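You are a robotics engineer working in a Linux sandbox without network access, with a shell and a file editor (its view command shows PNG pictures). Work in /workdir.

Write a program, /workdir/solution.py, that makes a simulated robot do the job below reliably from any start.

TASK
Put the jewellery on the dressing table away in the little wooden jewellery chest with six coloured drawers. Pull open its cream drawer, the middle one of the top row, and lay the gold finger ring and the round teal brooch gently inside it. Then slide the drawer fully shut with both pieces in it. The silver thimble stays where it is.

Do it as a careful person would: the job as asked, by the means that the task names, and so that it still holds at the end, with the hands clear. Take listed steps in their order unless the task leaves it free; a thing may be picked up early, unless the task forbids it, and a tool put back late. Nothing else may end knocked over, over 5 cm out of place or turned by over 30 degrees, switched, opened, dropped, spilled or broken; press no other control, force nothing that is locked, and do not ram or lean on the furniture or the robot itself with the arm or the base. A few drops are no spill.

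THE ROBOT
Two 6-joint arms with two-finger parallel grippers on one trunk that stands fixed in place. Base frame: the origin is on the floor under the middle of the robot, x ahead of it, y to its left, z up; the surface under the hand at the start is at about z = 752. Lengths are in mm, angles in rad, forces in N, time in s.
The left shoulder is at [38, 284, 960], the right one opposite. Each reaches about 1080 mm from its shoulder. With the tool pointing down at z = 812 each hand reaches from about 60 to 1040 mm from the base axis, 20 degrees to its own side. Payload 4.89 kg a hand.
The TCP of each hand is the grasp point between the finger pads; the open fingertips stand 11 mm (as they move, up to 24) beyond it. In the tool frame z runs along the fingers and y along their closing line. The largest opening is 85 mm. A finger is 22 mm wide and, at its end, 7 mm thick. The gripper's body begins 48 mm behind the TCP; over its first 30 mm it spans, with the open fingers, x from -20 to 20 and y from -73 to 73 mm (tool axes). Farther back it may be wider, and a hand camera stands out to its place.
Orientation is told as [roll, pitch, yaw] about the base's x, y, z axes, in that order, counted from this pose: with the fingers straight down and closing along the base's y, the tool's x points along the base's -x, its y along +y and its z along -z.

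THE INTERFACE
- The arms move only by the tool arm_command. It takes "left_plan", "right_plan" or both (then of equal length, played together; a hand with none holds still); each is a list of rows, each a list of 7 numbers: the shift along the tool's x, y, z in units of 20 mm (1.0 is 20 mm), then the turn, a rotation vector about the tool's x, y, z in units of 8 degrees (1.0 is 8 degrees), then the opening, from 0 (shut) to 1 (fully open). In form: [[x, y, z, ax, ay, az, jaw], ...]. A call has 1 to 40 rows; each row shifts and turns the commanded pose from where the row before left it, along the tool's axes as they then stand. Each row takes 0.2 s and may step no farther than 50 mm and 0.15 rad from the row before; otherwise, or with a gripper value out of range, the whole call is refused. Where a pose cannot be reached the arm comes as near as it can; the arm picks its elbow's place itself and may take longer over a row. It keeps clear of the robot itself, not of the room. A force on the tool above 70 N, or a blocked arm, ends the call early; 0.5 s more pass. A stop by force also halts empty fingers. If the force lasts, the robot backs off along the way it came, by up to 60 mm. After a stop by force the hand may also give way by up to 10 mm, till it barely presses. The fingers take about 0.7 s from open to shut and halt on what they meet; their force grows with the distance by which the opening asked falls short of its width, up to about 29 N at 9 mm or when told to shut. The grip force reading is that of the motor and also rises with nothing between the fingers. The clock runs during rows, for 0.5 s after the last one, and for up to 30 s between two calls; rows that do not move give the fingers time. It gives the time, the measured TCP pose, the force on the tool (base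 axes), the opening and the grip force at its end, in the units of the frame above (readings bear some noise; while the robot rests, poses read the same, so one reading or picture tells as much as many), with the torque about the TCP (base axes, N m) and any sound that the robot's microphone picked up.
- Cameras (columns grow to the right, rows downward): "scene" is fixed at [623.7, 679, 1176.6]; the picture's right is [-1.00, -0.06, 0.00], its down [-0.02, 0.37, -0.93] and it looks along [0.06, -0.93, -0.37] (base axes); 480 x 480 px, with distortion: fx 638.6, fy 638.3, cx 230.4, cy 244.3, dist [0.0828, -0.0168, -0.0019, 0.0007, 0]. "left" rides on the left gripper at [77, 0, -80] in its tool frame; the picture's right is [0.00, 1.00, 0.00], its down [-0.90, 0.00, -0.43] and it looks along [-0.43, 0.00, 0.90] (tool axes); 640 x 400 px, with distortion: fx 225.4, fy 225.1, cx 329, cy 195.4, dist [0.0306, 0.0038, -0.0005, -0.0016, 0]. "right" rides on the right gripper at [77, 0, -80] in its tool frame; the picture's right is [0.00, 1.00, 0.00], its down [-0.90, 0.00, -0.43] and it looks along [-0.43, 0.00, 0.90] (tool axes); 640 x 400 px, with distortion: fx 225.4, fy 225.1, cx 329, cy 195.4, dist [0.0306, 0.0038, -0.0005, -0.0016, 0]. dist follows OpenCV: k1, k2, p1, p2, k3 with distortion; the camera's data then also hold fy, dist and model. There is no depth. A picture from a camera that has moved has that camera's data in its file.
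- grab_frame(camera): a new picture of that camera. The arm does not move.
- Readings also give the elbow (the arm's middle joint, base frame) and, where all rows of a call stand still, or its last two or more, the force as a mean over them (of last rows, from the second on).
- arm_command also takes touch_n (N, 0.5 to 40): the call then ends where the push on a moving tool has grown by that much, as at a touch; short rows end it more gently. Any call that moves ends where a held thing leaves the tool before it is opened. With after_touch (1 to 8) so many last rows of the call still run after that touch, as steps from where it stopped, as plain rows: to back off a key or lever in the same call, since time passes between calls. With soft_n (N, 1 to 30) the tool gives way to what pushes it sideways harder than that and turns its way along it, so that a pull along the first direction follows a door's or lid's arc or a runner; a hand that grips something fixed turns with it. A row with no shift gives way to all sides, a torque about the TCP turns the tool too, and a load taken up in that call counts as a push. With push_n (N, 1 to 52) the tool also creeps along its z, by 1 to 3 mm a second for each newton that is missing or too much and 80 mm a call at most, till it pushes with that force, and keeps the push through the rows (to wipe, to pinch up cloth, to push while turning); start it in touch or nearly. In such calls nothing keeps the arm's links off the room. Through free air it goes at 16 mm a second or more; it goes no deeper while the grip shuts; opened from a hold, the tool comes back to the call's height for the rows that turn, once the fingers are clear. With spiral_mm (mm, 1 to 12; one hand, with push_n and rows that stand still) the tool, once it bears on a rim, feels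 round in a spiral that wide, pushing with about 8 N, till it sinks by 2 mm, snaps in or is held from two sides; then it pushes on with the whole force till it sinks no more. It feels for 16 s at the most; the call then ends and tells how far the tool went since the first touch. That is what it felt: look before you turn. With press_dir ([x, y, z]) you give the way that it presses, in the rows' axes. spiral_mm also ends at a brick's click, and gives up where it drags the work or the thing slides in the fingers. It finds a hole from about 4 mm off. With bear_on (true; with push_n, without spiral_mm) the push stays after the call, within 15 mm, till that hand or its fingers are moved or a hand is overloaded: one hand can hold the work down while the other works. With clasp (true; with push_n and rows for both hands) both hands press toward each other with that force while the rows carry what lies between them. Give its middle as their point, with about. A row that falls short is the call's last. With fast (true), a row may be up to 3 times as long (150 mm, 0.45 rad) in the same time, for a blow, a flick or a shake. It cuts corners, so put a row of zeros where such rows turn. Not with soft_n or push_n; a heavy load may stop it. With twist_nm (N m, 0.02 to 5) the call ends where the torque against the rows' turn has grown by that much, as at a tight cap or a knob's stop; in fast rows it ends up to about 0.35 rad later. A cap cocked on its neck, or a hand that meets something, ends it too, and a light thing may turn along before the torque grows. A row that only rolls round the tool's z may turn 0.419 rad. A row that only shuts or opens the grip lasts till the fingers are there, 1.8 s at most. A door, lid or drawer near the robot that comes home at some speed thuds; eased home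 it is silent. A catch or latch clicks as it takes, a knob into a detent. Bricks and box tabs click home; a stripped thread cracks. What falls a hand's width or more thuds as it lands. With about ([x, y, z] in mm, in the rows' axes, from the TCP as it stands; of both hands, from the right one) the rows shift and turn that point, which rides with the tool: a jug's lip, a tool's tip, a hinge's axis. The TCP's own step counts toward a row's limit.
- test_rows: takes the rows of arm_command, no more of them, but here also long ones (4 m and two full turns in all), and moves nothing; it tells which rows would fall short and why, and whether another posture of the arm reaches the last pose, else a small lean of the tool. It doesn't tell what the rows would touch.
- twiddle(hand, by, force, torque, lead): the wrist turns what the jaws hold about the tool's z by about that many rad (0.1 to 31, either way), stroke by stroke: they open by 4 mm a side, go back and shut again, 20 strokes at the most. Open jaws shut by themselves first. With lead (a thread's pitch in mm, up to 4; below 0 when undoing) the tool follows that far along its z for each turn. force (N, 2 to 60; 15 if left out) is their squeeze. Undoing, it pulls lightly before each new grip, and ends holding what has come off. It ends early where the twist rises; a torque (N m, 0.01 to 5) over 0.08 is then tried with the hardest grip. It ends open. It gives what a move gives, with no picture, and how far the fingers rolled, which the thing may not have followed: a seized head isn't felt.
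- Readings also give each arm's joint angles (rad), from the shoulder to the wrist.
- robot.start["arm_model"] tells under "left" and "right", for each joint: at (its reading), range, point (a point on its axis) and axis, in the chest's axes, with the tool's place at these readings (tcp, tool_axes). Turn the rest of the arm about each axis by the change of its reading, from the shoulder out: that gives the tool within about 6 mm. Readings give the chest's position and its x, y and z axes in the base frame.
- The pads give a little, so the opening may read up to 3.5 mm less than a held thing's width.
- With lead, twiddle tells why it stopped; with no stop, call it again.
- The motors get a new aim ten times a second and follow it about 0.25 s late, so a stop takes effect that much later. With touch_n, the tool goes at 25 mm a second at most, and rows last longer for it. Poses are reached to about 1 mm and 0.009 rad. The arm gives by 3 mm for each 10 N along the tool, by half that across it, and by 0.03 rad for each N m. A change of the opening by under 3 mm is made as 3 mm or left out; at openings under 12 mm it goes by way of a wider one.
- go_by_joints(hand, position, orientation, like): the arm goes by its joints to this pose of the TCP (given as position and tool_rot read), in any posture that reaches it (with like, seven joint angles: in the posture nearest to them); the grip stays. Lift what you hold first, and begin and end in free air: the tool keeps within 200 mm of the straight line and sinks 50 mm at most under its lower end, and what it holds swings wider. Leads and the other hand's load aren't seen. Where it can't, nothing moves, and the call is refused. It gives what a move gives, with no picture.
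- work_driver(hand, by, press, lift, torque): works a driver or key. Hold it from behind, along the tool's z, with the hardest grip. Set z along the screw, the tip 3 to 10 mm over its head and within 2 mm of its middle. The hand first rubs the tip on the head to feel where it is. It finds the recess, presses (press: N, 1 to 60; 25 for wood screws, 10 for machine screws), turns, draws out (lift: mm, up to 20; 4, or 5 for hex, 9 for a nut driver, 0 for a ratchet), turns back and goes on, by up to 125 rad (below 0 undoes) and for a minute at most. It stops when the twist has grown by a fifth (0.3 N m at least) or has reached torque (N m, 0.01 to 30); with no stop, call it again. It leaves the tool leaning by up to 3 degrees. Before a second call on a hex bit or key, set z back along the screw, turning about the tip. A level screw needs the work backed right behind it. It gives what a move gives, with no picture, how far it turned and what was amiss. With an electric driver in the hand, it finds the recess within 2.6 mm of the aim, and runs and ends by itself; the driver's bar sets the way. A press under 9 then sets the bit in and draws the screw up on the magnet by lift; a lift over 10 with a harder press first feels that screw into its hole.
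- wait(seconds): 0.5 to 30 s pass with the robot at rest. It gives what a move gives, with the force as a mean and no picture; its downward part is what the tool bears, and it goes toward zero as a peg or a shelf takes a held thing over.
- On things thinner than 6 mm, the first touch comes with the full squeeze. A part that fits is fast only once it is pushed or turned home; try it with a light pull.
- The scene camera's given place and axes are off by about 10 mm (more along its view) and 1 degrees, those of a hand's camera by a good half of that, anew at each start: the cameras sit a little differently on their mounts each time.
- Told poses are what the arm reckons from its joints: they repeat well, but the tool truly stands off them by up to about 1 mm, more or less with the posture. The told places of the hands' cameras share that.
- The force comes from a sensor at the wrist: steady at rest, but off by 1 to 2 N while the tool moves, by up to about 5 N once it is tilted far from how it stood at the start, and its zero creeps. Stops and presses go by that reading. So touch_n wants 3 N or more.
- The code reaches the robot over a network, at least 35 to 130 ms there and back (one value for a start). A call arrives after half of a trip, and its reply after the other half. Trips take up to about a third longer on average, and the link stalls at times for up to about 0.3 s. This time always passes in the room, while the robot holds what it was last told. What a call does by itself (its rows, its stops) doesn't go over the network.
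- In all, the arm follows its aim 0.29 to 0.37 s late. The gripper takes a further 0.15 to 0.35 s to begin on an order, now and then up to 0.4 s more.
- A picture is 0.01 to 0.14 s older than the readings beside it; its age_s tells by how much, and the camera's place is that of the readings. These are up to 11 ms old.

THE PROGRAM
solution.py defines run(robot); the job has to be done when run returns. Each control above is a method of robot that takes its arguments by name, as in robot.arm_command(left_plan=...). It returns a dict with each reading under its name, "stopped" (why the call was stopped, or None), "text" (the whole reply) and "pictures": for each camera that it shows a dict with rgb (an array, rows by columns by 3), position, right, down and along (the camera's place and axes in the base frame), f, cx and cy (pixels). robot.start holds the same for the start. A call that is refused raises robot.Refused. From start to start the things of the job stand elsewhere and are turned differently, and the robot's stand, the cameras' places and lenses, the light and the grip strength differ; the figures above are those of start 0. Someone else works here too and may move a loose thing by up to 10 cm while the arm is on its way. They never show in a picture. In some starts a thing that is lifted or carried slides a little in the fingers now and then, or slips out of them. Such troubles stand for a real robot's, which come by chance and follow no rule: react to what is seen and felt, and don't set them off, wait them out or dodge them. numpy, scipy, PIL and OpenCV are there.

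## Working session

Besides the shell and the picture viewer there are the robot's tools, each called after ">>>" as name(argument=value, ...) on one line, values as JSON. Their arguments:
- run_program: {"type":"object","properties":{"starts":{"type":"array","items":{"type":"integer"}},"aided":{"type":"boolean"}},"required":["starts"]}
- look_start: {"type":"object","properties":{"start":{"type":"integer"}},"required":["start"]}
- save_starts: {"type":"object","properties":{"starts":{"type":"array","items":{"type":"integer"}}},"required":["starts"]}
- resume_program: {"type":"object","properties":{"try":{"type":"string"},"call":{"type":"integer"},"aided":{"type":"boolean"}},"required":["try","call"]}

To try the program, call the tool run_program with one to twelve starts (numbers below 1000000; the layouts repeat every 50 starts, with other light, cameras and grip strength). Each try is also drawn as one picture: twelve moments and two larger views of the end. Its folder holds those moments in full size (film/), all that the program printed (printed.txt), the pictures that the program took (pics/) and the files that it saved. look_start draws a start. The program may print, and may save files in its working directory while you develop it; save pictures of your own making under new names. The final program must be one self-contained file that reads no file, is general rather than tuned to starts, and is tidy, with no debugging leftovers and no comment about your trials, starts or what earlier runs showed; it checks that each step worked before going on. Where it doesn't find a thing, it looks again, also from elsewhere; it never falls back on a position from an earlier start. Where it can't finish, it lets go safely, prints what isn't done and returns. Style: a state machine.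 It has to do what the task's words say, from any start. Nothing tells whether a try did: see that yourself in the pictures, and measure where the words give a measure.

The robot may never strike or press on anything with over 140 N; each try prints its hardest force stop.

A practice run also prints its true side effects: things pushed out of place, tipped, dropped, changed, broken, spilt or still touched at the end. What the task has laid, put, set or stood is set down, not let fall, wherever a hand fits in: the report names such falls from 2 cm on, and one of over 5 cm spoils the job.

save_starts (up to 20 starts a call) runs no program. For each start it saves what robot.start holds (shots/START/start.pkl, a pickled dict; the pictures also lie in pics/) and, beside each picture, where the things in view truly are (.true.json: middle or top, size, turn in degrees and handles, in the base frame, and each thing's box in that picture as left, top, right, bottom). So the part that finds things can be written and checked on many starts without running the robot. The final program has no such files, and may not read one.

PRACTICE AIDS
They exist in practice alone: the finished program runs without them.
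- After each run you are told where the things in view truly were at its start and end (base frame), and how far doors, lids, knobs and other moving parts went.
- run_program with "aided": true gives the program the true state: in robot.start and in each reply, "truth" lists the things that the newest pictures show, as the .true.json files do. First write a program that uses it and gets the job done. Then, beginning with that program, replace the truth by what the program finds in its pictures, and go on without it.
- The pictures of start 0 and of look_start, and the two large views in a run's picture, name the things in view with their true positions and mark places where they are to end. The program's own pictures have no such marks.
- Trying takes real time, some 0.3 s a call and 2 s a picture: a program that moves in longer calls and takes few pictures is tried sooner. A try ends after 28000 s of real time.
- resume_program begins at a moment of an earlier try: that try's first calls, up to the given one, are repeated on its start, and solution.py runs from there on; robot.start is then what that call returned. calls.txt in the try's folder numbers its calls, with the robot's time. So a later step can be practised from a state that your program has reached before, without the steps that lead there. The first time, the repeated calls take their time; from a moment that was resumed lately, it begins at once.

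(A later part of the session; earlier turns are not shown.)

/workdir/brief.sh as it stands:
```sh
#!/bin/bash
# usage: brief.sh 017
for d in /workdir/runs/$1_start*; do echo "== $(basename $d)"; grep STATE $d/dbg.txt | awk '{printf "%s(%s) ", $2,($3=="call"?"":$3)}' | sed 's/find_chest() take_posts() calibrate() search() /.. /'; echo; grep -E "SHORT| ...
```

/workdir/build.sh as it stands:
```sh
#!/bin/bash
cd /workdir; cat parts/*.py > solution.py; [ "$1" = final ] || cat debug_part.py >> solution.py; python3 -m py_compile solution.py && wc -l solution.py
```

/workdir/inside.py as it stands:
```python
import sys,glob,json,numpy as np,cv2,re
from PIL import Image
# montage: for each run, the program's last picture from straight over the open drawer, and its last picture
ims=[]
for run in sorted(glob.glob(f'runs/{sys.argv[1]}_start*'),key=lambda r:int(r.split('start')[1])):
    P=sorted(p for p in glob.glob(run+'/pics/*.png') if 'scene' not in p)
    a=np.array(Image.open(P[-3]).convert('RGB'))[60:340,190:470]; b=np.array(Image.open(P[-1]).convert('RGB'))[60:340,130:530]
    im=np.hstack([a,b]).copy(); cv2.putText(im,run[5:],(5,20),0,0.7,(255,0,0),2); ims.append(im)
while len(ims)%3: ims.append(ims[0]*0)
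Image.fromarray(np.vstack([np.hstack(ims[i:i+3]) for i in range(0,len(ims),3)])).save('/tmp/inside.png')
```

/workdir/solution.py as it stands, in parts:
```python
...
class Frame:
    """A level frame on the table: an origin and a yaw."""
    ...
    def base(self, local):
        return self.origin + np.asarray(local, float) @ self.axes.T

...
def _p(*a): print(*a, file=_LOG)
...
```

View /tmp/inside.png

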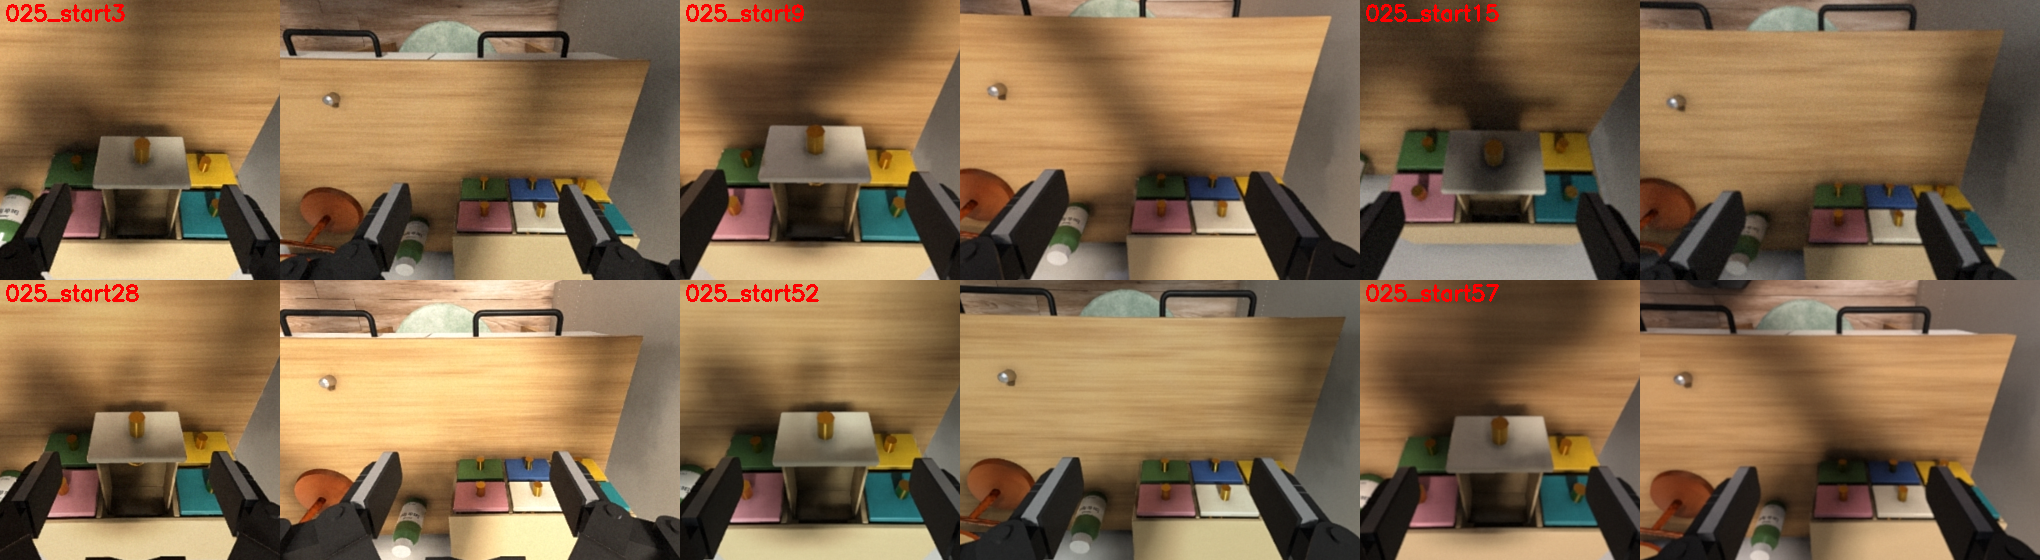

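```bash
cd /workdir; sed -i 's/P\[-3\]/P[-4]/; s/\[60:340,190:470\]/[20:300,190:470]/' inside.py; python3 inside.py 025; for s in 28 3 57; do echo == $s; awk '/STATE pick brooch/{f=1} /STATE lay_in brooch/{f=0} f' runs/025_start$s/dbg.txt | grep -v "^   mv" ; grep "find brooch" runs/025_start$s/dbg.txt | head -1; done; awk '/STATE pick brooch/{f=1} /STATE lay_in brooch/{f=0} f' runs/025_start52/dbg.txt | cut -c1-150
```

```text
== 28
STATE pick brooch call 49
  look 11
  find brooch 0.994 [739.0, -25.4, 754.0] [-94.7, -196.5, 2.0]
  small [[727.0, -25.0]]
STATE pick brooch call 52
  look 12
  find brooch 0.99 [777.2, -24.2, 754.0] [-56.6, -194.9, 2.0]
  small [[767.0, -25.0]]
STATE pick brooch call 55
  look 13
  find brooch 0.992 [777.7, -24.0, 754.0] [-56.0, -194.7, 2.0]
  small [[771.0, -24.0]]
  find brooch 0.999 [691.9, -25.7, 754.0] [-142.5, -196.6, 2.0]
== 3
STATE pick brooch call 50
  look 11
  find brooch 1.0 [573.1, -18.2, 754.0] [-158.2, -189.1, 2.0]
  small [[566.0, -18.0]]
STATE pick brooch call 61
  look 12
  find brooch 0.999 [565.0, -102.4, 754.0] [-166.4, -273.2, 2.0]
  small [[557.0, -94.0]]
STATE pick brooch call 64
  look 13
  find brooch 0.999 [565.5, -104.4, 754.0] [-165.9, -275.2, 2.0]
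  small [[559.0, -101.0]]
  find brooch 0.999 [573.8, -17.2, 754.0] [-156.2, -189.0, 2.0]
== 57
STATE pick brooch call 68
  look 12
  find brooch 0.917 [620.9, -66.0, 754.0] [-48.7, -178.3, 2.0]
  small [[446.0, -92.0], [612.0, -63.0]]
STATE pick brooch call 71
  look 13
  find brooch 0.792 [648.1, -47.8, 754.0] [-42.3, -146.2, 2.0]
  small [[640.0, -46.0]]
STATE pick brooch call 74
  look 14
  find brooch 0.912 [650.3, -50.6, 754.0] [-38.8, -146.6, 2.0]
  small [[642.0, -54.0]]
  find brooch 0.991 [575.1, -98.6, 754.0] [-57.3, -234.2, 2.0]
STATE pick brooch call 54
   mv r 90.8 1  [-5.3, 0.3, 175.0, 0.0, 0.2] F [-0.1, -0.5, -0.4] w 44.0 g 0.1  
   mv r 93.5 10  [-111.8, -133.7, 66.6, 0.0, 0.1] F [0.3, -0.2, 0.0] w 44.0 g 0.0  
  look 11
  find brooch 1.0 [643.6, -13.7, 754.0] [-112.8, -133.6, 2.0]
  small [[637.0, -13.0]]
   mv r 95.1 3  [-113.0, -133.6, 38.2, 0.0, 0.1] F [0.4, 0.1, -0.1] w 44.0 g 0.0  
   mv r 96.4 3 {'touch_n': 4} [-113.0, -133.4, 27.4, -0.0, -0.3] F [-0.3, 0.1, -0.1] w 44.0 g 0.0  
   mv r 98.6 9 {'touch_n': 3} [-113.0, -133.0, 20.7, -0.4, -0.2] F [-0.1, 0.2, 0.8] w 44.0 g 0.1  touch
   mv r 99.5 1  [-113.1, -133.2, 21.7, -0.4, -0.0] F [0.1, -0.4, -0.5] w 44.0 g 0.1  
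   mv r 100.8 1  [-113.2, -133.4, 22.7, -0.4, 0.1] F [0.0, -0.8, 2.0] w 28.0 g 2.1  
   mv r 101.9 2  [-113.2, -133.4, 22.7, -0.4, 0.1] F [0.7, -0.8, 2.1] w 28.0 g 1.5  
   mv r 103.3 1  [-113.4, -133.2, 22.3, -0.4, -0.0] F [-0.5, 0.4, 1.8] w 33.6 g 0.0  
   mv r 105.5 1  [-112.5, -133.9, 22.8, -0.5, -0.2] F [-0.2, -0.3, 0.2] w 27.7 g 2.8  STOP stopped in row 1 (right hand): the held thing left the tool
   mv r 106.9 2  [-112.7, -133.6, 22.8, -0.5, -0.2] F [-0.2, -0.2, 0.0] w 28.0 g 1.6  STOP stopped in row 2 (right hand): the held thing left the tool
   mv r 108.0 1  [-112.6, -133.6, 22.8, -0.5, -0.2] F [-0.3, -0.3, 0.1] w 34.4 g 0.1  
   mv r 109.6 1  [-112.6, -133.6, 22.9, -0.5, -0.2] F [-0.3, -0.2, 0.0] w 28.0 g 29.9  
   mv r 110.7 2  [-112.7, -133.6, 22.9, -0.5, -0.2] F [-0.4, -0.8, 0.1] w 28.0 g 29.9  
   mv r 112.0 1  [-112.7, -133.6, 22.9, -0.5, -0.2] F [0.1, -0.5, 0.1] w 34.4 g 0.1  
   mv r 113.2 1  [-112.7, -133.6, 22.9, -0.5, -0.2] F [-0.5, -0.1, 0.3] w 28.0 g 1.3  
   mv r 114.3 2  [-112.7, -133.6, 22.9, -0.5, -0.2] F [-0.3, -0.1, -0.1] w 28.0 g 1.5  
   mv r 115.6 1  [-112.7, -133.6, 22.9, -0.5, -0.2] F [-0.3, -0.1, -0.3] w 33.6 g 0.0  
   mv r 117.0 1  [-112.7, -133.6, 22.9, -0.5, -0.2] F [0.0, -0.2, 0.4] w 28.0 g 2.9  
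   mv r 118.1 2  [-112.7, -133.6, 22.9, -0.5, -0.2] F [-0.1, -0.1, 0.0] w 28.0 g 3.0  
   mv r 119.6 4  [-112.7, -133.7, 52.5, -0.5, -0.2] F [0.2, -0.5, -0.6] w 28.0 g 2.4  
```

View /tmp/inside.png

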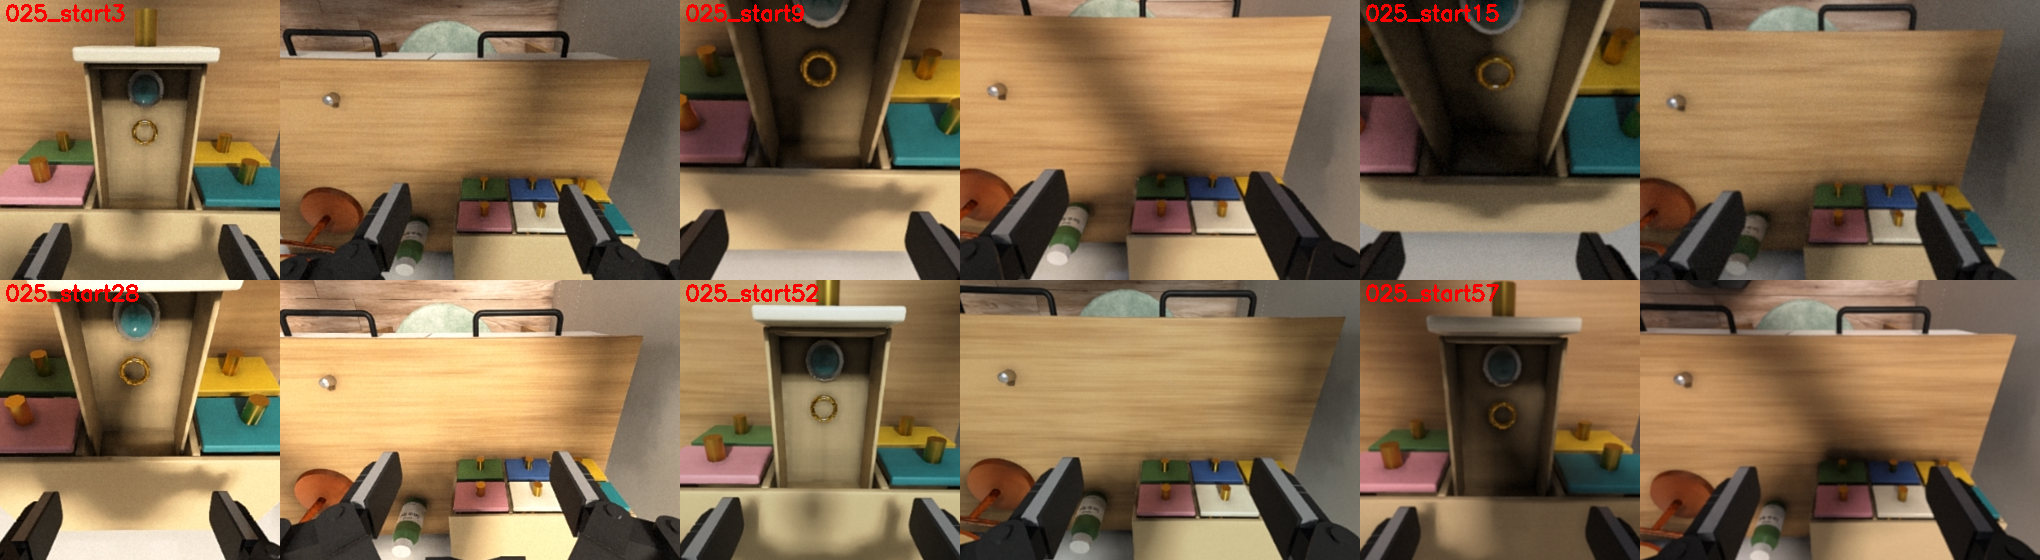

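```bash
cd /workdir
cat > hook_move.py <<'EOF'

# ---- hook: falsify the believed place of the chest
_done = set()
def _shift(job, da, db, dyaw):
    c = job.chest; job.chest = Frame(*c.base([da, db, 0])[:2], c.yaw + np.radians(dyaw)); _p('HOOK shift', da, db, dyaw)
def _hook(name, key, *by):
    f = getattr(Job, name)
    def g(self):
        if key not in _done and (key[1] is None or key[1] == self.piece):
            _done.add(key); _shift(self, *by)
        return f(self)
    g.__name__ = name; setattr(Job, name, g)
_hook('open_drawer', ('o', None), 25, -70, 8)
_hook('lay_in', ('l', 'brooch'), -20, -25, -4)
_hook('shut_drawer', ('s', None), -40, -50, 0)
EOF
./build.sh; cat hook_move.py >> solution.py
```

```text
1280 solution.py
```

>>> run_program(starts=[58,61])

```text
start 58: the program ran to its end; ended at 204 s after 118 calls; force stops 0; side effects: none; picture: runs/026_start58/film.png
truly, at the start (base frame, mm): trinket chest cream drawer middle [770.0, 194.0, 839.0], slid to 0.0 (shut 0.0, open 100.0); finger ring middle [520.0, -108.0, 754.0], turned 30.0 degrees; brooch middle [490.0, -163.0, 757.0], turned -100.0 degrees; table mirror glass middle [768.0, -220.0, 932.0], turned to 0.0 degrees (shut 0.0, open 60.0); thimble middle [568.0, -126.0, 762.0], turned -90.0 degrees; table mirror middle [768.0, -221.0, 842.0], turned -105.0 degrees; perfume bottle middle [808.0, -50.0, 802.0], turned -90.0 degrees; trinket chest pink drawer middle [770.0, 109.0, 839.0], slid to 0.0 (shut 0.0, open 100.0); dressing table right drawer middle [623.0, -175.0, 650.0], slid to 0.0 (shut 0.0, open 289.0); trinket chest green drawer middle [770.0, 109.0, 777.0], slid to 0.0 (shut 0.0, open 100.0)
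truly, at the end (base frame, mm): trinket chest cream drawer middle [769.0, 196.0, 839.0], slid to 0.2 (shut 0.0, open 100.0); finger ring middle [780.0, 197.0, 826.0], turned 29.0 degrees; brooch middle [747.0, 198.0, 829.0], turned -101.0 degrees; trinket chest pink drawer middle [767.0, 112.0, 839.0], slid to 0.0 (shut 0.0, open 100.0); trinket chest green drawer middle [767.0, 112.0, 777.0], slid to 0.0 (shut 0.0, open 100.0); trinket chest teal drawer middle [770.0, 281.0, 839.0], slid to 0.0 (shut 0.0, open 100.0); trinket chest blue drawer middle [769.0, 196.0, 777.0], slid to 0.0 (shut 0.0, open 100.0); trinket chest middle [797.0, 196.0, 817.0], turned -91.0 degrees; thimble middle [568.0, -126.0, 762.0], turned -90.0 degrees; trinket chest yellow drawer middle [770.0, 281.0, 777.0], slid to 0.0 (shut 0.0, open 100.0); perfume bottle middle [808.0, -50.0, 802.0], turned -90.0 degrees; dressing table left drawer middle [623.0, 155.0, 650.0], slid to 0.0 (shut 0.0, open 289.0); table mirror glass middle [768.0, -220.0, 932.0], turned to 0.0 degrees (shut 0.0, open 60.0)
truly, parts that move: trinket chest cream drawer slides from 0 (shut) to 100 (open) mm: 0 at the start, 0 to 97.6 on the way, 0.2 at the end; table mirror glass turns from 0 (shut) to 60 (open) degrees: 0 at the start, 0 to 0 on the way, 0 at the end; trinket chest pink drawer slides from 0 (shut) to 100 (open) mm: 0 at the start, 0 to 0 on the way, 0 at the end; dressing table right drawer slides from 0 (shut) to 289 (open) mm: 0 at the start, 0 to 0 on the way, 0 at the end; trinket chest green drawer slides from 0 (shut) to 100 (open) mm: 0 at the start, 0 to 0 on the way, 0 at the end; trinket chest teal drawer slides from 0 (shut) to 100 (open) mm: 0 at the start, 0 to 0 on the way, 0 at the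 end; trinket chest blue drawer slides from 0 (shut) to 100 (open) mm: 0 at the start, 0 to 0 on the way, 0 at the end; trinket chest yellow drawer slides from 0 (shut) to 100 (open) mm: 0 at the start, 0 to 0 on the way, 0 at the end
Done: the ring and the brooch are in the cream drawer, and it is shut.

start 61: the program ran to its end; ended at 200 s after 120 calls; force stops 0; side effects: none; picture: runs/026_start61/film.png
truly, at the start (base frame, mm): trinket chest cream drawer middle [983.0, -35.0, 839.0], slid to 0.0 (shut 0.0, open 100.0); finger ring middle [716.0, -73.0, 754.0], turned -51.0 degrees; brooch middle [595.0, -42.0, 757.0], turned 114.0 degrees; table mirror glass middle [706.0, -310.0, 932.0], turned to 0.0 degrees (shut 0.0, open 60.0); bedroom light switch middle [754.0, -429.0, 1120.0], turned to 10.0 degrees (shut 0.0, open 10.0); thimble middle [614.0, -119.0, 762.0], turned -135.0 degrees; table mirror middle [705.0, -310.0, 842.0], turned -150.0 degrees; perfume bottle middle [854.0, -218.0, 802.0], turned -135.0 degrees
truly, at the end (base frame, mm): trinket chest cream drawer middle [983.0, -35.0, 839.0], slid to 0.0 (shut 0.0, open 100.0); table mirror glass middle [706.0, -310.0, 932.0], turned to 0.0 degrees (shut 0.0, open 60.0); trinket chest pink drawer middle [923.0, -95.0, 839.0], slid to 0.0 (shut 0.0, open 100.0); bedroom light switch middle [754.0, -429.0, 1120.0], turned to 10.0 degrees (shut 0.0, open 10.0); trinket chest green drawer middle [923.0, -95.0, 777.0], slid to 0.0 (shut 0.0, open 100.0); trinket chest teal drawer middle [1043.0, 25.0, 839.0], slid to 0.0 (shut 0.0, open 100.0); trinket chest blue drawer middle [983.0, -35.0, 777.0], slid to 0.0 (shut 0.0, open 100.0); trinket chest middle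 [1003.0, -55.0, 817.0], turned -135.0 degrees; thimble middle [614.0, -119.0, 762.0], turned -135.0 degrees; perfume bottle middle [854.0, -218.0, 802.0], turned -135.0 degrees; trinket chest yellow drawer middle [1043.0, 25.0, 777.0], slid to 0.0 (shut 0.0, open 100.0); dressing table left drawer middle [868.0, 58.0, 650.0], slid to 0.0 (shut 0.0, open 289.0); table mirror middle [705.0, -310.0, 842.0], turned -150.0 degrees; dressing table right drawer middle [635.0, -175.0, 650.0], slid to 0.0 (shut 0.0, open 289.0)
truly, parts that move: trinket chest cream drawer slides from 0 (shut) to 100 (open) mm: 0 at the start, 0 to 99.9 on the way, 0 at the end; table mirror glass turns from 0 (shut) to 60 (open) degrees: 0 at the start, 0 to 0 on the way, 0 at the end; bedroom light switch turns from 0 (shut) to 10 (open) degrees: 10 at the start, 10 to 10 on the way, 10 at the end; trinket chest pink drawer slides from 0 (shut) to 100 (open) mm: 0 at the start, 0 to 0 on the way, 0 at the end; trinket chest green drawer slides from 0 (shut) to 100 (open) mm: 0 at the start, 0 to 0 on the way, 0 at the end; trinket chest teal drawer slides from 0 (shut) to 100 (open) mm: 0 at the start, 0 to 0 on the way, 0 at the end; trinket chest blue drawer slides from 0 (shut) to 100 (open) mm: 0 at the start, 0 to 0 on the way, 0 at the end; trinket chest yellow drawer slides from 0 (shut) to 100 (open) mm: 0 at the start, 0 to 0 on the way, 0 at the end
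Done: the ring and the brooch are in the cream drawer, and it is shut.
```

```bash
cd /workdir; ./build.sh; ./brief.sh 026; for s in 58 61; do echo == $s; grep -A14 "HOOK" runs/026_start$s/dbg.txt | cut -c1-120; done
```

```text
1280 solution.py
== 026_start58
.. open_drawer() pick(ring) lay_in(ring) pick(brooch) lay_in(brooch) set_aside(brooch) open_drawer() pick(brooch) lay_in(brooch) shut_drawer() finish() 
== 026_start61
.. open_drawer() pick(ring) lay_in(ring) pick(brooch) lay_in(brooch) set_aside(brooch) open_drawer() pick(brooch) lay_in(brooch) shut_drawer() finish() 
== 58
HOOK shift 25 -70 8
STATE open_drawer  call 15
   mv r 24.2 7  [-45.0, -0.2, 160.3, 0.0, 23.8] F [-1.0, -2.0, -0.2] w 85.1 g 0.1  
  look 6
  fit [743.4, 124.9, 752.0] 7.9 1
  spot [726.11, 199.06, 0.03] 4.1
  fit [719.6, 195.3, 752.0] -0.1 92
   mv r 26.4 1  [-20.7, -76.8, 160.3, 8.0, 23.8] F [-1.2, -2.1, -0.1] w 40.0 g 0.1  
   mv r 28.3 6  [-31.3, -0.7, 140.0, 0.1, 18.3] F [-0.4, -1.9, -0.1] w 40.0 g 0.0  
   mv r 29.2 1  [-31.8, 0.5, 141.0, -0.4, 17.9] F [-0.4, -2.0, -0.1] w 40.0 g 0.0  
   mv r 31.7 9 {'touch_n': 5} [-21.7, 0.4, 110.1, 0.1, 17.9] F [-1.2, -1.0, 0.3] w 40.0 g 0.1  
   mv r 33.2 1  [-21.7, -0.3, 110.1, 0.0, 17.9] F [-1.2, -3.6, 0.6] w 14.0 g 37.8  
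   mv r 37.6 18 {'soft_n': 5} [-106.7, -0.4, 110.1, 0.0, 18.0] F [0.1, -2.7, 0.1] w 14.0 g 37.6  
   mv r 41.7 17 {'soft_n': 5} [-119.5, 0.3, 110.2, -0.1, 17.9] F [0.1, 0.9, -0.1] w 14.0 g 37.5  
   mv r 43.2 1  [-119.5, 0.2, 110.2, 0.5, 17.9] F [-0.2, -1.3, -0.1] w 39.6 g 0.1  
--
HOOK shift -20 -25 -4
STATE lay_in brooch call 62
   mv r 110.3 24  [-70.1, 0.2, 146.8, -0.1, 0.1] F [-1.4, -0.9, 8.4] w 27.5 g 3.9  
  look 12
  fit [696.0, 184.5, 752.0] -3.9 11
  spot [720.24, 195.44, 0.02] 1.8
  fit [719.3, 195.7, 752.0] 0.1 47
  drawer [98.5, 0.32]
   mv r 112.4 5  [-60.3, 0.1, 180.7, 0.2, 5.6] F [-0.4, -0.6, -0.2] w 27.5 g 3.5  
  look 13
  fit [718.7, 196.4, 752.0] -0.2 76
  drawer [76.0, 0.5]
STATE set_aside brooch call 66
   mv r 116.8 17  [-157.5, -121.1, 53.4, -0.1, -0.0] F [0.2, 0.3, -0.2] w 27.5 g 3.7  
   mv r 118.7 6 {'touch_n': 4} [-157.9, -121.8, 31.6, -0.1, -0.2] F [-0.3, 0.2, 0.4] w 27.5 g 3.2  
--
HOOK shift -40 -50 0
STATE shut_drawer  call 103
   mv r 179.7 6  [-134.5, 0.2, 163.1, 0.2, 18.1] F [-0.1, -1.4, -0.5] w 85.1 g 0.0  
  look 19
  fit [674.4, 156.8, 752.0] -0.4 4
  spot [718.88, 201.64, -0.02] 2.3
  fit [717.5, 197.8, 752.0] -1.5 71
   mv r 181.7 1  [-173.3, -52.8, 163.6, 1.0, 17.9] F [-0.3, -1.3, -0.3] w 40.3 g 0.1  
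   mv r 183.5 5  [-127.2, 0.0, 140.6, -0.2, 17.9] F [0.0, -1.4, 0.1] w 40.3 g 0.1  
   mv r 185.8 8 {'touch_n': 5} [-117.2, 0.1, 110.0, 0.0, 17.8] F [-0.7, -1.5, -0.1] w 40.3 g 0.0  
   mv r 187.5 1  [-117.2, -0.6, 110.2, 0.0, 18.3] F [-0.5, -4.4, 0.5] w 14.0 g 38.0  
   mv r 191.8 18 {'soft_n': 5} [-32.4, -0.4, 110.3, 0.2, 18.1] F [-0.5, -2.2, 2.2] w 14.0 g 37.6  
   mv r 195.9 17 {'soft_n': 5} [-21.5, -0.1, 110.0, 0.3, 18.0] F [-4.9, -5.4, 1.3] w 14.0 g 37.7  
   mv r 197.7 1  [-21.7, -0.2, 110.0, 0.3, 18.0] F [-0.9, -1.3, -0.1] w 39.6 g 0.0  
   mv r 199.0 3  [-34.3, -0.3, 152.5, 0.3, 18.0] F [0.1, -1.0, -0.3] w 39.6 g 0.1  
== 61
HOOK shift 25 -70 8
STATE open_drawer  call 18
   mv l 26.4 6  [-38.8, -1.0, 163.7, 0.0, 18.0] F [0.5, 0.4, -0.2] w 85.2 g 0.1  
  look 8
  fit [914.9, -65.9, 752.0] -37.1 0
  spot [955.25, 0.09, -0.77] 3.8
  fit [947.0, 1.1, 752.0] -45.2 75
   mv l 28.2 1  [-13.5, -76.5, 162.6, 8.1, 18.0] F [0.6, 0.7, -0.4] w 40.8 g 0.1  
   mv l 30.4 7  [-31.4, 0.6, 141.2, 0.0, 17.9] F [0.5, 0.3, -0.1] w 40.8 g 0.0  
   mv l 32.9 9 {'touch_n': 5} [-20.8, -0.2, 110.5, 0.0, 18.3] F [0.9, 0.5, -0.1] w 40.8 g 0.0  
   mv l 34.4 1  [-20.9, 0.1, 110.8, 0.1, 18.3] F [1.9, 1.4, -0.1] w 13.9 g 21.9  
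   mv l 38.7 18 {'soft_n': 5} [-106.7, -0.7, 110.5, 0.0, 18.8] F [0.0, -1.0, -0.4] w 13.9 g 22.3  
   mv l 42.6 16 {'soft_n': 5} [-117.8, -0.7, 110.5, 0.1, 18.7] F [-0.4, -1.6, -0.3] w 13.9 g 22.3  
   mv l 43.9 1  [-118.6, 0.0, 110.5, 0.1, 18.7] F [1.0, 0.2, -0.1] w 40.0 g 0.1  
   mv l 45.4 4  [-132.9, -0.9, 152.8, 0.1, 18.7] F [0.9, 0.2, -0.5] w 40.0 g 0.1  
--
HOOK shift -20 -25 -4
STATE lay_in brooch call 61
   mv l 104.5 26  [-71.3, -0.0, 146.7, 0.1, -0.2] F [-0.1, 0.0, 3.9] w 28.1 g 2.3  
  look 14
  fit [946.4, 0.8, 752.0] -45.1 27
  spot [959.18, 63.8, -1.38] 1.3
  drawer [78.0, 0.08]
   mv l 106.5 5  [-60.3, 0.4, 182.9, 0.2, 6.0] F [0.6, 0.2, -0.4] w 28.1 g 1.7  
  look 15
  fit [946.4, 2.9, 752.0] -46.7 40
  spot [946.62, 0.25, -0.79] 2.3
  fit [947.6, 0.3, 752.0] -45.0 50
  drawer [83.5, 0.26]
STATE set_aside brooch call 65
   mv l 110.8 16  [-153.2, -124.7, 53.2, 1.5, 0.1] F [0.5, 0.0, 0.0] w 28.1 g 2.3  
--
HOOK shift -40 -50 0
STATE shut_drawer  call 105
   mv l 176.7 7  [-138.8, -0.1, 161.4, 0.2, 18.2] F [1.0, 0.8, -0.3] w 84.8 g 0.0  
  look 21
  fit [892.0, -1.7, 752.0] -45.1 2
  spot [970.16, -23.75, -1.0] 2.1
  fit [946.6, 1.7, 752.0] -45.5 60
   mv l 178.7 1  [-176.7, -51.0, 162.0, 0.6, 18.1] F [1.1, 0.6, -0.1] w 40.0 g 0.0  
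   mv l 180.4 5  [-131.2, 0.1, 140.7, 0.1, 18.0] F [1.4, 0.7, 0.1] w 40.0 g 0.0  
   mv l 182.7 8 {'touch_n': 5} [-121.1, -0.5, 110.6, 0.1, 18.1] F [1.4, 0.7, 0.3] w 40.0 g 0.1  
   mv l 184.2 1  [-121.1, -0.6, 110.5, -0.4, 18.1] F [1.1, 0.1, 0.4] w 13.9 g 21.4  
   mv l 188.7 19 {'soft_n': 5} [-31.5, -0.1, 110.4, -0.2, 17.9] F [2.5, 2.7, 2.3] w 13.9 g 21.5  
   mv l 192.6 16 {'soft_n': 5} [-21.3, 0.1, 110.3, -0.2, 18.0] F [0.1, 4.2, 1.5] w 13.9 g 22.0  
   mv l 194.1 1  [-19.5, -0.4, 110.3, -0.2, 18.0] F [1.1, 0.3, -0.1] w 40.0 g 0.0  
   mv l 195.4 3  [-33.9, -0.0, 153.0, -0.2, 18.0] F [1.5, 0.5, -0.2] w 40.0 g 0.0  
```

```bash
cd /workdir; tail -3 solution.py
```

```text
def run(robot):
    try: _run(robot)
    finally: _pk.dump(_VIEWS, open('views.pkl', 'wb'))
```

>>> run_program(starts=[62,64,68,71,75,78])

```text
start 62: the program ran to its end; ended at 174 s after 102 calls; force stops 0; side effects: none; picture: runs/027_start62/film.png
truly, at the start (base frame, mm): trinket chest cream drawer middle [607.0, -508.0, 839.0], slid to 0.0 (shut 0.0, open 100.0); finger ring middle [343.0, -631.0, 754.0], turned -1.0 degrees; trinket chest cream drawer floor top [613.0, -514.0, 824.0], turned -135.0 degrees; brooch middle [426.0, -534.0, 757.0], turned -2.0 degrees; table mirror glass middle [352.0, -805.0, 932.0], turned to 0.0 degrees (shut 0.0, open 60.0); trinket chest pink drawer middle [547.0, -568.0, 839.0], slid to 0.0 (shut 0.0, open 100.0); perfume bottle middle [501.0, -713.0, 802.0], turned -135.0 degrees; trinket chest green drawer middle [547.0, -568.0, 777.0], slid to 0.0 (shut 0.0, open 100.0); trinket chest middle [627.0, -528.0, 817.0], turned -135.0 degrees; table mirror middle [352.0, -805.0, 842.0], turned -150.0 degrees;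 trinket chest blue drawer middle [607.0, -508.0, 777.0], slid to 0.0 (shut 0.0, open 100.0); right wardrobe door middle [663.0, 130.0, 1140.0], turned to 0.0 degrees (shut 0.0, open 108.0); thimble middle [238.0, -592.0, 762.0], turned -135.0 degrees; trinket chest teal drawer middle [667.0, -448.0, 839.0], slid to 0.0 (shut 0.0, open 100.0); trinket chest yellow drawer middle [667.0, -448.0, 777.0], slid to 0.0 (shut 0.0, open 100.0); dressing table right drawer middle [281.0, -670.0, 650.0], slid to 0.0 (shut 0.0, open 289.0)
truly, at the end (base frame, mm): trinket chest cream drawer middle [608.0, -507.0, 839.0], slid to 0.0 (shut 0.0, open 100.0); finger ring middle [618.0, -516.0, 826.0], turned 75.0 degrees; trinket chest cream drawer floor top [614.0, -513.0, 824.0], turned -135.0 degrees; brooch middle [594.0, -491.0, 829.0], turned -62.0 degrees; trinket chest pink drawer middle [548.0, -567.0, 839.0], slid to 0.0 (shut 0.0, open 100.0); trinket chest green drawer middle [548.0, -567.0, 777.0], slid to 0.0 (shut 0.0, open 100.0); trinket chest teal drawer middle [668.0, -448.0, 839.0], slid to 0.0 (shut 0.0, open 100.0); trinket chest blue drawer middle [608.0, -507.0, 777.0], slid to 0.0 (shut 0.0, open 100.0); trinket chest middle [628.0, -527.0, 817.0], turned -135.0 degrees; thimble middle [238.0, -592.0, 762.0], turned -135.0 degrees; trinket chest yellow drawer middle [668.0, -448.0, 777.0], slid to 0.0 (shut 0.0, open 100.0); perfume bottle middle [501.0, -713.0, 802.0], turned -135.0 degrees; dressing table left drawer middle [515.0, -437.0, 650.0], slid to 0.0 (shut 0.0, open 289.0); table mirror glass middle [352.0, -805.0, 932.0], turned to 0.0 degrees (shut 0.0, open 60.0)
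truly, parts that move: trinket chest cream drawer slides from 0 (shut) to 100 (open) mm: 0 at the start, 0 to 97.8 on the way, 0 at the end; table mirror glass turns from 0 (shut) to 60 (open) degrees: 0 at the start, 0 to 0 on the way, 0 at the end; trinket chest pink drawer slides from 0 (shut) to 100 (open) mm: 0 at the start, 0 to 0 on the way, 0 at the end; trinket chest green drawer slides from 0 (shut) to 100 (open) mm: 0 at the start, 0 to 0 on the way, 0 at the end; trinket chest blue drawer slides from 0 (shut) to 100 (open) mm: 0 at the start, 0 to 0 on the way, 0 at the end; right wardrobe door turns from 0 (shut) to 108 (open) degrees: 0 at the start, 0 to 0 on the way, 0 at the end; trinket chest teal drawer slides from 0 (shut) to 100 (open) mm: 0 at the start, 0 to 0 on the way, 0 at the end; trinket chest yellow drawer slides from 0 (shut) to 100 (open) mm: 0 at the start, 0 to 0 on the way, 0 at the end
Done: the ring and the brooch are in the cream drawer, and it is shut.

start 64: the program ran to its end; ended at 146 s after 90 calls; force stops 0; side effects: none; picture: runs/027_start64/film.png
truly, at the start (base frame, mm): trinket chest cream drawer middle [925.0, -92.0, 839.0], slid to 0.0 (shut 0.0, open 100.0); finger ring middle [754.0, -48.0, 754.0], turned 37.0 degrees; brooch middle [766.0, 9.0, 757.0], turned 144.0 degrees; table mirror glass middle [635.0, -380.0, 932.0], turned to 0.0 degrees (shut 0.0, open 60.0); bedroom light switch middle [683.0, -499.0, 1120.0], turned to 10.0 degrees (shut 0.0, open 10.0); thimble middle [556.0, -176.0, 762.0], turned -135.0 degrees; table mirror middle [635.0, -381.0, 842.0], turned -150.0 degrees; perfume bottle middle [783.0, -288.0, 802.0], turned -135.0 degrees; trinket chest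 pink drawer middle [865.0, -152.0, 839.0], slid to 0.0 (shut 0.0, open 100.0); dressing table right drawer middle [564.0, -246.0, 650.0], slid to 0.0 (shut 0.0, open 289.0); trinket chest green drawer middle [865.0, -152.0, 777.0], slid to 0.0 (shut 0.0, open 100.0)
truly, at the end (base frame, mm): trinket chest cream drawer middle [927.0, -93.0, 839.0], slid to 0.0 (shut 0.0, open 100.0); finger ring middle [935.0, -100.0, 826.0], turned 15.0 degrees; brooch middle [909.0, -75.0, 829.0], turned 144.0 degrees; trinket chest pink drawer middle [867.0, -152.0, 839.0], slid to 0.0 (shut 0.0, open 100.0); trinket chest green drawer middle [867.0, -152.0, 777.0], slid to 0.0 (shut 0.0, open 100.0); trinket chest teal drawer middle [987.0, -33.0, 839.0], slid to 0.0 (shut 0.0, open 100.0); trinket chest blue drawer middle [927.0, -93.0, 777.0], slid to 0.0 (shut 0.0, open 100.0); trinket chest middle [947.0, -113.0, 817.0], turned -135.0 degrees; thimble middle [556.0, -176.0, 762.0], turned -135.0 degrees; perfume bottle middle [783.0, -288.0, 802.0], turned -135.0 degrees; trinket chest yellow drawer middle [987.0, -33.0, 777.0], slid to 0.0 (shut 0.0, open 100.0); dressing table left drawer middle [797.0, -13.0, 650.0], slid to 0.0 (shut 0.0, open 289.0); table mirror glass middle [635.0, -380.0, 932.0], turned to 0.0 degrees (shut 0.0, open 60.0)
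truly, parts that move: trinket chest cream drawer slides from 0 (shut) to 100 (open) mm: 0 at the start, 0 to 97.6 on the way, 0 at the end; table mirror glass turns from 0 (shut) to 60 (open) degrees: 0 at the start, 0 to 0 on the way, 0 at the end; bedroom light switch turns from 0 (shut) to 10 (open) degrees: 10 at the start, 10 to 10 on the way, 10 at the end; trinket chest pink drawer slides from 0 (shut) to 100 (open) mm: 0 at the start, 0 to 0 on the way, 0 at the end; dressing table right drawer slides from 0 (shut) to 289 (open) mm: 0 at the start, 0 to 0 on the way, 0 at the end; trinket chest green drawer slides from 0 (shut) to 100 (open) mm: 0 at the start, 0 to 0 on the way, 0 at the end; trinket chest teal drawer slides from 0 (shut) to 100 (open) mm: 0 at the start, 0 to 0 on the way, 0 at the end; trinket chest blue drawer slides from 0 (shut) to 100 (open) mm: 0 at the start, 0 to 0 on the way, 0 at the end
Done: the ring and the brooch are in the cream drawer, and it is shut.

start 68: the program ran to its end; ended at 149 s after 91 calls; force stops 0; side effects: none; picture: runs/027_start68/film.png
truly, at the start (base frame, mm): trinket chest cream drawer middle [997.0, -21.0, 839.0], slid to 0.0 (shut 0.0, open 100.0); finger ring middle [646.0, -25.0, 754.0], turned 90.0 degrees; brooch middle [724.0, -95.0, 757.0], turned 131.0 degrees; table mirror glass middle [706.0, -310.0, 932.0], turned to 0.0 degrees (shut 0.0, open 60.0); bedroom light switch middle [754.0, -429.0, 1120.0], turned to 10.0 degrees (shut 0.0, open 10.0); thimble middle [628.0, -105.0, 762.0], turned -135.0 degrees; table mirror middle [705.0, -310.0, 842.0], turned -150.0 degrees; perfume bottle middle [854.0, -218.0, 802.0], turned -135.0 degrees; dressing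 table right drawer middle [635.0, -175.0, 650.0], slid to 0.0 (shut 0.0, open 289.0)
truly, at the end (base frame, mm): trinket chest cream drawer middle [997.0, -21.0, 839.0], slid to 0.0 (shut 0.0, open 100.0); finger ring middle [1012.0, -38.0, 826.0], turned 77.0 degrees; trinket chest pink drawer middle [937.0, -81.0, 839.0], slid to 0.0 (shut 0.0, open 100.0); table mirror glass middle [706.0, -310.0, 932.0], turned to 0.0 degrees (shut 0.0, open 60.0); trinket chest green drawer middle [937.0, -81.0, 777.0], slid to 0.0 (shut 0.0, open 100.0); trinket chest teal drawer middle [1057.0, 39.0, 839.0], slid to 0.0 (shut 0.0, open 100.0); trinket chest blue drawer middle [997.0, -21.0, 777.0], slid to 0.0 (shut 0.0, open 100.0); trinket chest middle [1017.0, -41.0, 817.0], turned -135.0 degrees; thimble middle [628.0, -105.0, 762.0], turned -135.0 degrees; bedroom light switch middle [754.0, -429.0, 1120.0], turned to 10.0 degrees (shut 0.0, open 10.0); perfume bottle middle [854.0, -218.0, 802.0], turned -135.0 degrees; trinket chest yellow drawer middle [1057.0, 39.0, 777.0], slid to 0.0 (shut 0.0, open 100.0); dressing table left drawer middle [868.0, 58.0, 650.0], slid to 0.0 (shut 0.0, open 289.0); table mirror middle [705.0, -310.0, 842.0], turned -150.0 degrees
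truly, parts that move: trinket chest cream drawer slides from 0 (shut) to 100 (open) mm: 0 at the start, 0 to 97.1 on the way, 0 at the end; table mirror glass turns from 0 (shut) to 60 (open) degrees: 0 at the start, 0 to 0 on the way, 0 at the end; bedroom light switch turns from 0 (shut) to 10 (open) degrees: 10 at the start, 10 to 10 on the way, 10 at the end; dressing table right drawer slides from 0 (shut) to 289 (open) mm: 0 at the start, 0 to 0 on the way, 0 at the end; trinket chest pink drawer slides from 0 (shut) to 100 (open) mm: 0 at the start, 0 to 0 on the way, 0 at the end; trinket chest green drawer slides from 0 (shut) to 100 (open) mm: 0 at the start, 0 to 0 on the way, 0 at the end; trinket chest teal drawer slides from 0 (shut) to 100 (open) mm: 0 at the start, 0 to 0 on the way, 0 at the end; trinket chest blue drawer slides from 0 (shut) to 100 (open) mm: 0 at the start, 0 to 0 on the way, 0 at the end
Done: the ring and the brooch are in the cream drawer, and it is shut.

start 71: the program ran to its end; ended at 179 s after 108 calls; force stops 0; side effects: none; picture: runs/027_start71/film.png
truly, at the start (base frame, mm): trinket chest cream drawer middle [936.0, 170.0, 839.0], slid to 0.0 (shut 0.0, open 100.0); finger ring middle [660.0, 56.0, 754.0], turned 0.0 degrees; brooch middle [782.0, -141.0, 757.0], turned 178.0 degrees; thimble middle [734.0, -150.0, 762.0], turned -90.0 degrees; table mirror glass middle [918.0, -220.0, 932.0], turned to 0.0 degrees (shut 0.0, open 60.0); right wardrobe door middle [477.0, 660.0, 1140.0], turned to 0.0 degrees (shut 0.0, open 108.0)
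truly, at the end (base frame, mm): trinket chest cream drawer middle [936.0, 169.0, 839.0], slid to 0.0 (shut 0.0, open 100.0); finger ring middle [959.0, 168.0, 826.0], turned 1.0 degrees; brooch middle [923.0, 168.0, 829.0], turned 134.0 degrees; trinket chest pink drawer middle [936.0, 85.0, 839.0], slid to 0.0 (shut 0.0, open 100.0); trinket chest green drawer middle [936.0, 85.0, 777.0], slid to 0.0 (shut 0.0, open 100.0); trinket chest teal drawer middle [935.0, 254.0, 839.0], slid to 0.0 (shut 0.0, open 100.0); trinket chest blue drawer middle [936.0, 169.0, 777.0], slid to 0.0 (shut 0.0, open 100.0); trinket chest middle [964.0, 169.0, 817.0], turned -90.0 degrees; thimble middle [734.0, -150.0, 762.0], turned -90.0 degrees; perfume bottle middle [958.0, -50.0, 802.0], turned -90.0 degrees; trinket chest yellow drawer middle [935.0, 254.0, 777.0], slid to 0.0 (shut 0.0, open 100.0); table mirror glass middle [918.0, -220.0, 932.0], turned to 0.0 degrees (shut 0.0, open 60.0); dressing table left drawer middle [773.0, 155.0, 650.0], slid to 0.0 (shut 0.0, open 289.0); table mirror middle [918.0, -221.0, 842.0], turned -105.0 degrees; dressing table right drawer middle [773.0, -175.0, 650.0], slid to 0.0 (shut 0.0, open 289.0); right wardrobe door middle [477.0, 660.0, 1140.0], turned to 0.0 degrees (shut 0.0, open 108.0)
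truly, parts that move: trinket chest cream drawer slides from 0 (shut) to 100 (open) mm: 0 at the start, 0 to 98.5 on the way, 0 at the end; table mirror glass turns from 0 (shut) to 60 (open) degrees: 0 at the start, 0 to 0 on the way, 0 at the end; right wardrobe door turns from 0 (shut) to 108 (open) degrees: 0 at the start, 0 to 0 on the way, 0 at the end; trinket chest pink drawer slides from 0 (shut) to 100 (open) mm: 0 at the start, 0 to 0 on the way, 0 at the end; trinket chest green drawer slides from 0 (shut) to 100 (open) mm: 0 at the start, 0 to 0 on the way, 0 at the end; trinket chest teal drawer slides from 0 (shut) to 100 (open) mm: 0 at the start, 0 to 0 on the way, 0 at the end; trinket chest blue drawer slides from 0 (shut) to 100 (open) mm: 0 at the start, 0 to 0 on the way, 0 at the end; trinket chest yellow drawer slides from 0 (shut) to 100 (open) mm: 0 at the start, 0 to 0 on the way, 0 at the end
Done: the ring and the brooch are in the cream drawer, and it is shut.

start 75: the program ran to its end; ended at 134 s after 85 calls; force stops 0; side effects: none; picture: runs/027_start75/film.png
truly, at the start (base frame, mm): trinket chest cream drawer middle [1000.0, 70.0, 839.0], slid to 0.0 (shut 0.0, open 100.0); finger ring middle [758.0, 33.0, 754.0], turned 176.0 degrees; brooch middle [845.0, -99.0, 757.0], turned 86.0 degrees; right wardrobe door middle [577.0, 560.0, 1140.0], turned to 0.0 degrees (shut 0.0, open 108.0); thimble middle [798.0, -250.0, 762.0], turned -90.0 degrees
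truly, at the end (base frame, mm): trinket chest cream drawer middle [1000.0, 72.0, 839.0], slid to 0.1 (shut 0.0, open 100.0); finger ring middle [1027.0, 73.0, 826.0], turned 178.0 degrees; brooch middle [991.0, 73.0, 829.0], turned 85.0 degrees; trinket chest pink drawer middle [999.0, -13.0, 839.0], slid to 0.0 (shut 0.0, open 100.0); right wardrobe door middle [577.0, 560.0, 1140.0], turned to 0.0 degrees (shut 0.0, open 108.0); trinket chest green drawer middle [999.0, -13.0, 777.0], slid to 0.0 (shut 0.0, open 100.0); trinket chest teal drawer middle [1002.0, 156.0, 839.0], slid to 0.0 (shut 0.0, open 100.0); trinket chest blue drawer middle [1001.0, 72.0, 777.0], slid to 0.0 (shut 0.0, open 100.0); trinket chest middle [1029.0, 71.0, 817.0], turned -91.0 degrees; thimble middle [798.0, -250.0, 762.0], turned -90.0 degrees; trinket chest yellow drawer middle [1002.0, 156.0, 777.0], slid to 0.0 (shut 0.0, open 100.0); perfume bottle middle [1058.0, -150.0, 802.0], turned -90.0 degrees; dressing table left drawer middle [873.0, 55.0, 650.0], slid to 0.0 (shut 0.0, open 289.0); table mirror glass middle [1018.0, -320.0, 932.0], turned to 0.0 degrees (shut 0.0, open 60.0)
truly, parts that move: trinket chest cream drawer slides from 0 (shut) to 100 (open) mm: 0 at the start, 0 to 98.3 on the way, 0.1 at the end; right wardrobe door turns from 0 (shut) to 108 (open) degrees: 0 at the start, 0 to 0 on the way, 0 at the end; trinket chest pink drawer slides from 0 (shut) to 100 (open) mm: 0 at the start, 0 to 0 on the way, 0 at the end; trinket chest green drawer slides from 0 (shut) to 100 (open) mm: 0 at the start, 0 to 0 on the way, 0 at the end; trinket chest teal drawer slides from 0 (shut) to 100 (open) mm: 0 at the start, 0 to 0 on the way, 0 at the end; trinket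 chest blue drawer slides from 0 (shut) to 100 (open) mm: 0 at the start, 0 to 0 on the way, 0 at the end; trinket chest yellow drawer slides from 0 (shut) to 100 (open) mm: 0 at the start, 0 to 0 on the way, 0 at the end; dressing table left drawer slides from 0 (shut) to 289 (open) mm: 0 at the start, 0 to 0 on the way, 0 at the end
Done: the ring and the brooch are in the cream drawer, and it is shut.

start 78: the program ran to its end; ended at 146 s after 90 calls; force stops 0; side effects: none; picture: runs/027_start78/film.png
truly, at the start (base frame, mm): trinket chest cream drawer middle [887.0, 170.0, 839.0], slid to 0.0 (shut 0.0, open 100.0); finger ring middle [739.0, -157.0, 754.0], turned -41.0 degrees; brooch middle [694.0, -26.0, 757.0], turned 33.0 degrees; thimble middle [685.0, -150.0, 762.0], turned -90.0 degrees; table mirror glass middle [918.0, -220.0, 932.0], turned to 0.0 degrees (shut 0.0, open 60.0); trinket chest pink drawer middle [887.0, 85.0, 839.0], slid to 0.0 (shut 0.0, open 100.0); table mirror middle [918.0, -221.0, 842.0], turned -105.0 degrees; right wardrobe door middle [477.0, 660.0, 1140.0], turned to 0.0 degrees (shut 0.0, open 108.0); dressing table right drawer middle [773.0, -175.0, 650.0], slid to 0.0 (shut 0.0, open 289.0)
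truly, at the end (base frame, mm): trinket chest cream drawer middle [887.0, 170.0, 839.0], slid to 0.0 (shut 0.0, open 100.0); finger ring middle [906.0, 170.0, 826.0], turned -24.0 degrees; trinket chest pink drawer middle [886.0, 86.0, 839.0], slid to 0.0 (shut 0.0, open 100.0); trinket chest green drawer middle [886.0, 86.0, 777.0], slid to 0.0 (shut 0.0, open 100.0); trinket chest teal drawer middle [887.0, 255.0, 839.0], slid to 0.0 (shut 0.0, open 100.0); trinket chest blue drawer middle [887.0, 170.0, 777.0], slid to 0.0 (shut 0.0, open 100.0); trinket chest middle [915.0, 170.0, 817.0], turned -90.0 degrees; thimble middle [685.0, -150.0, 762.0], turned -90.0 degrees; trinket chest yellow drawer middle [887.0, 255.0, 777.0], slid to 0.0 (shut 0.0, open 100.0); dressing table left drawer middle [773.0, 155.0, 650.0], slid to 0.0 (shut 0.0, open 289.0); perfume bottle middle [958.0, -50.0, 802.0], turned -90.0 degrees; right wardrobe door middle [477.0, 660.0, 1140.0], turned to 0.0 degrees (shut 0.0, open 108.0); table mirror glass middle [918.0, -220.0, 932.0], turned to 0.0 degrees (shut 0.0, open 60.0)
truly, parts that move: trinket chest cream drawer slides from 0 (shut) to 100 (open) mm: 0 at the start, 0 to 97.8 on the way, 0 at the end; table mirror glass turns from 0 (shut) to 60 (open) degrees: 0 at the start, 0 to 0 on the way, 0 at the end; trinket chest pink drawer slides from 0 (shut) to 100 (open) mm: 0 at the start, 0 to 0 on the way, 0 at the end; right wardrobe door turns from 0 (shut) to 108 (open) degrees: 0 at the start, 0 to 0 on the way, 0 at the end; dressing table right drawer slides from 0 (shut) to 289 (open) mm: 0 at the start, 0 to 0 on the way, 0 at the end; trinket chest green drawer slides from 0 (shut) to 100 (open) mm: 0 at the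 start, 0 to 0 on the way, 0 at the end; trinket chest teal drawer slides from 0 (shut) to 100 (open) mm: 0 at the start, 0 to 0 on the way, 0 at the end; trinket chest blue drawer slides from 0 (shut) to 100 (open) mm: 0 at the start, 0 to 0 on the way, 0 at the end
Done: the ring and the brooch are in the cream drawer, and it is shut.
```

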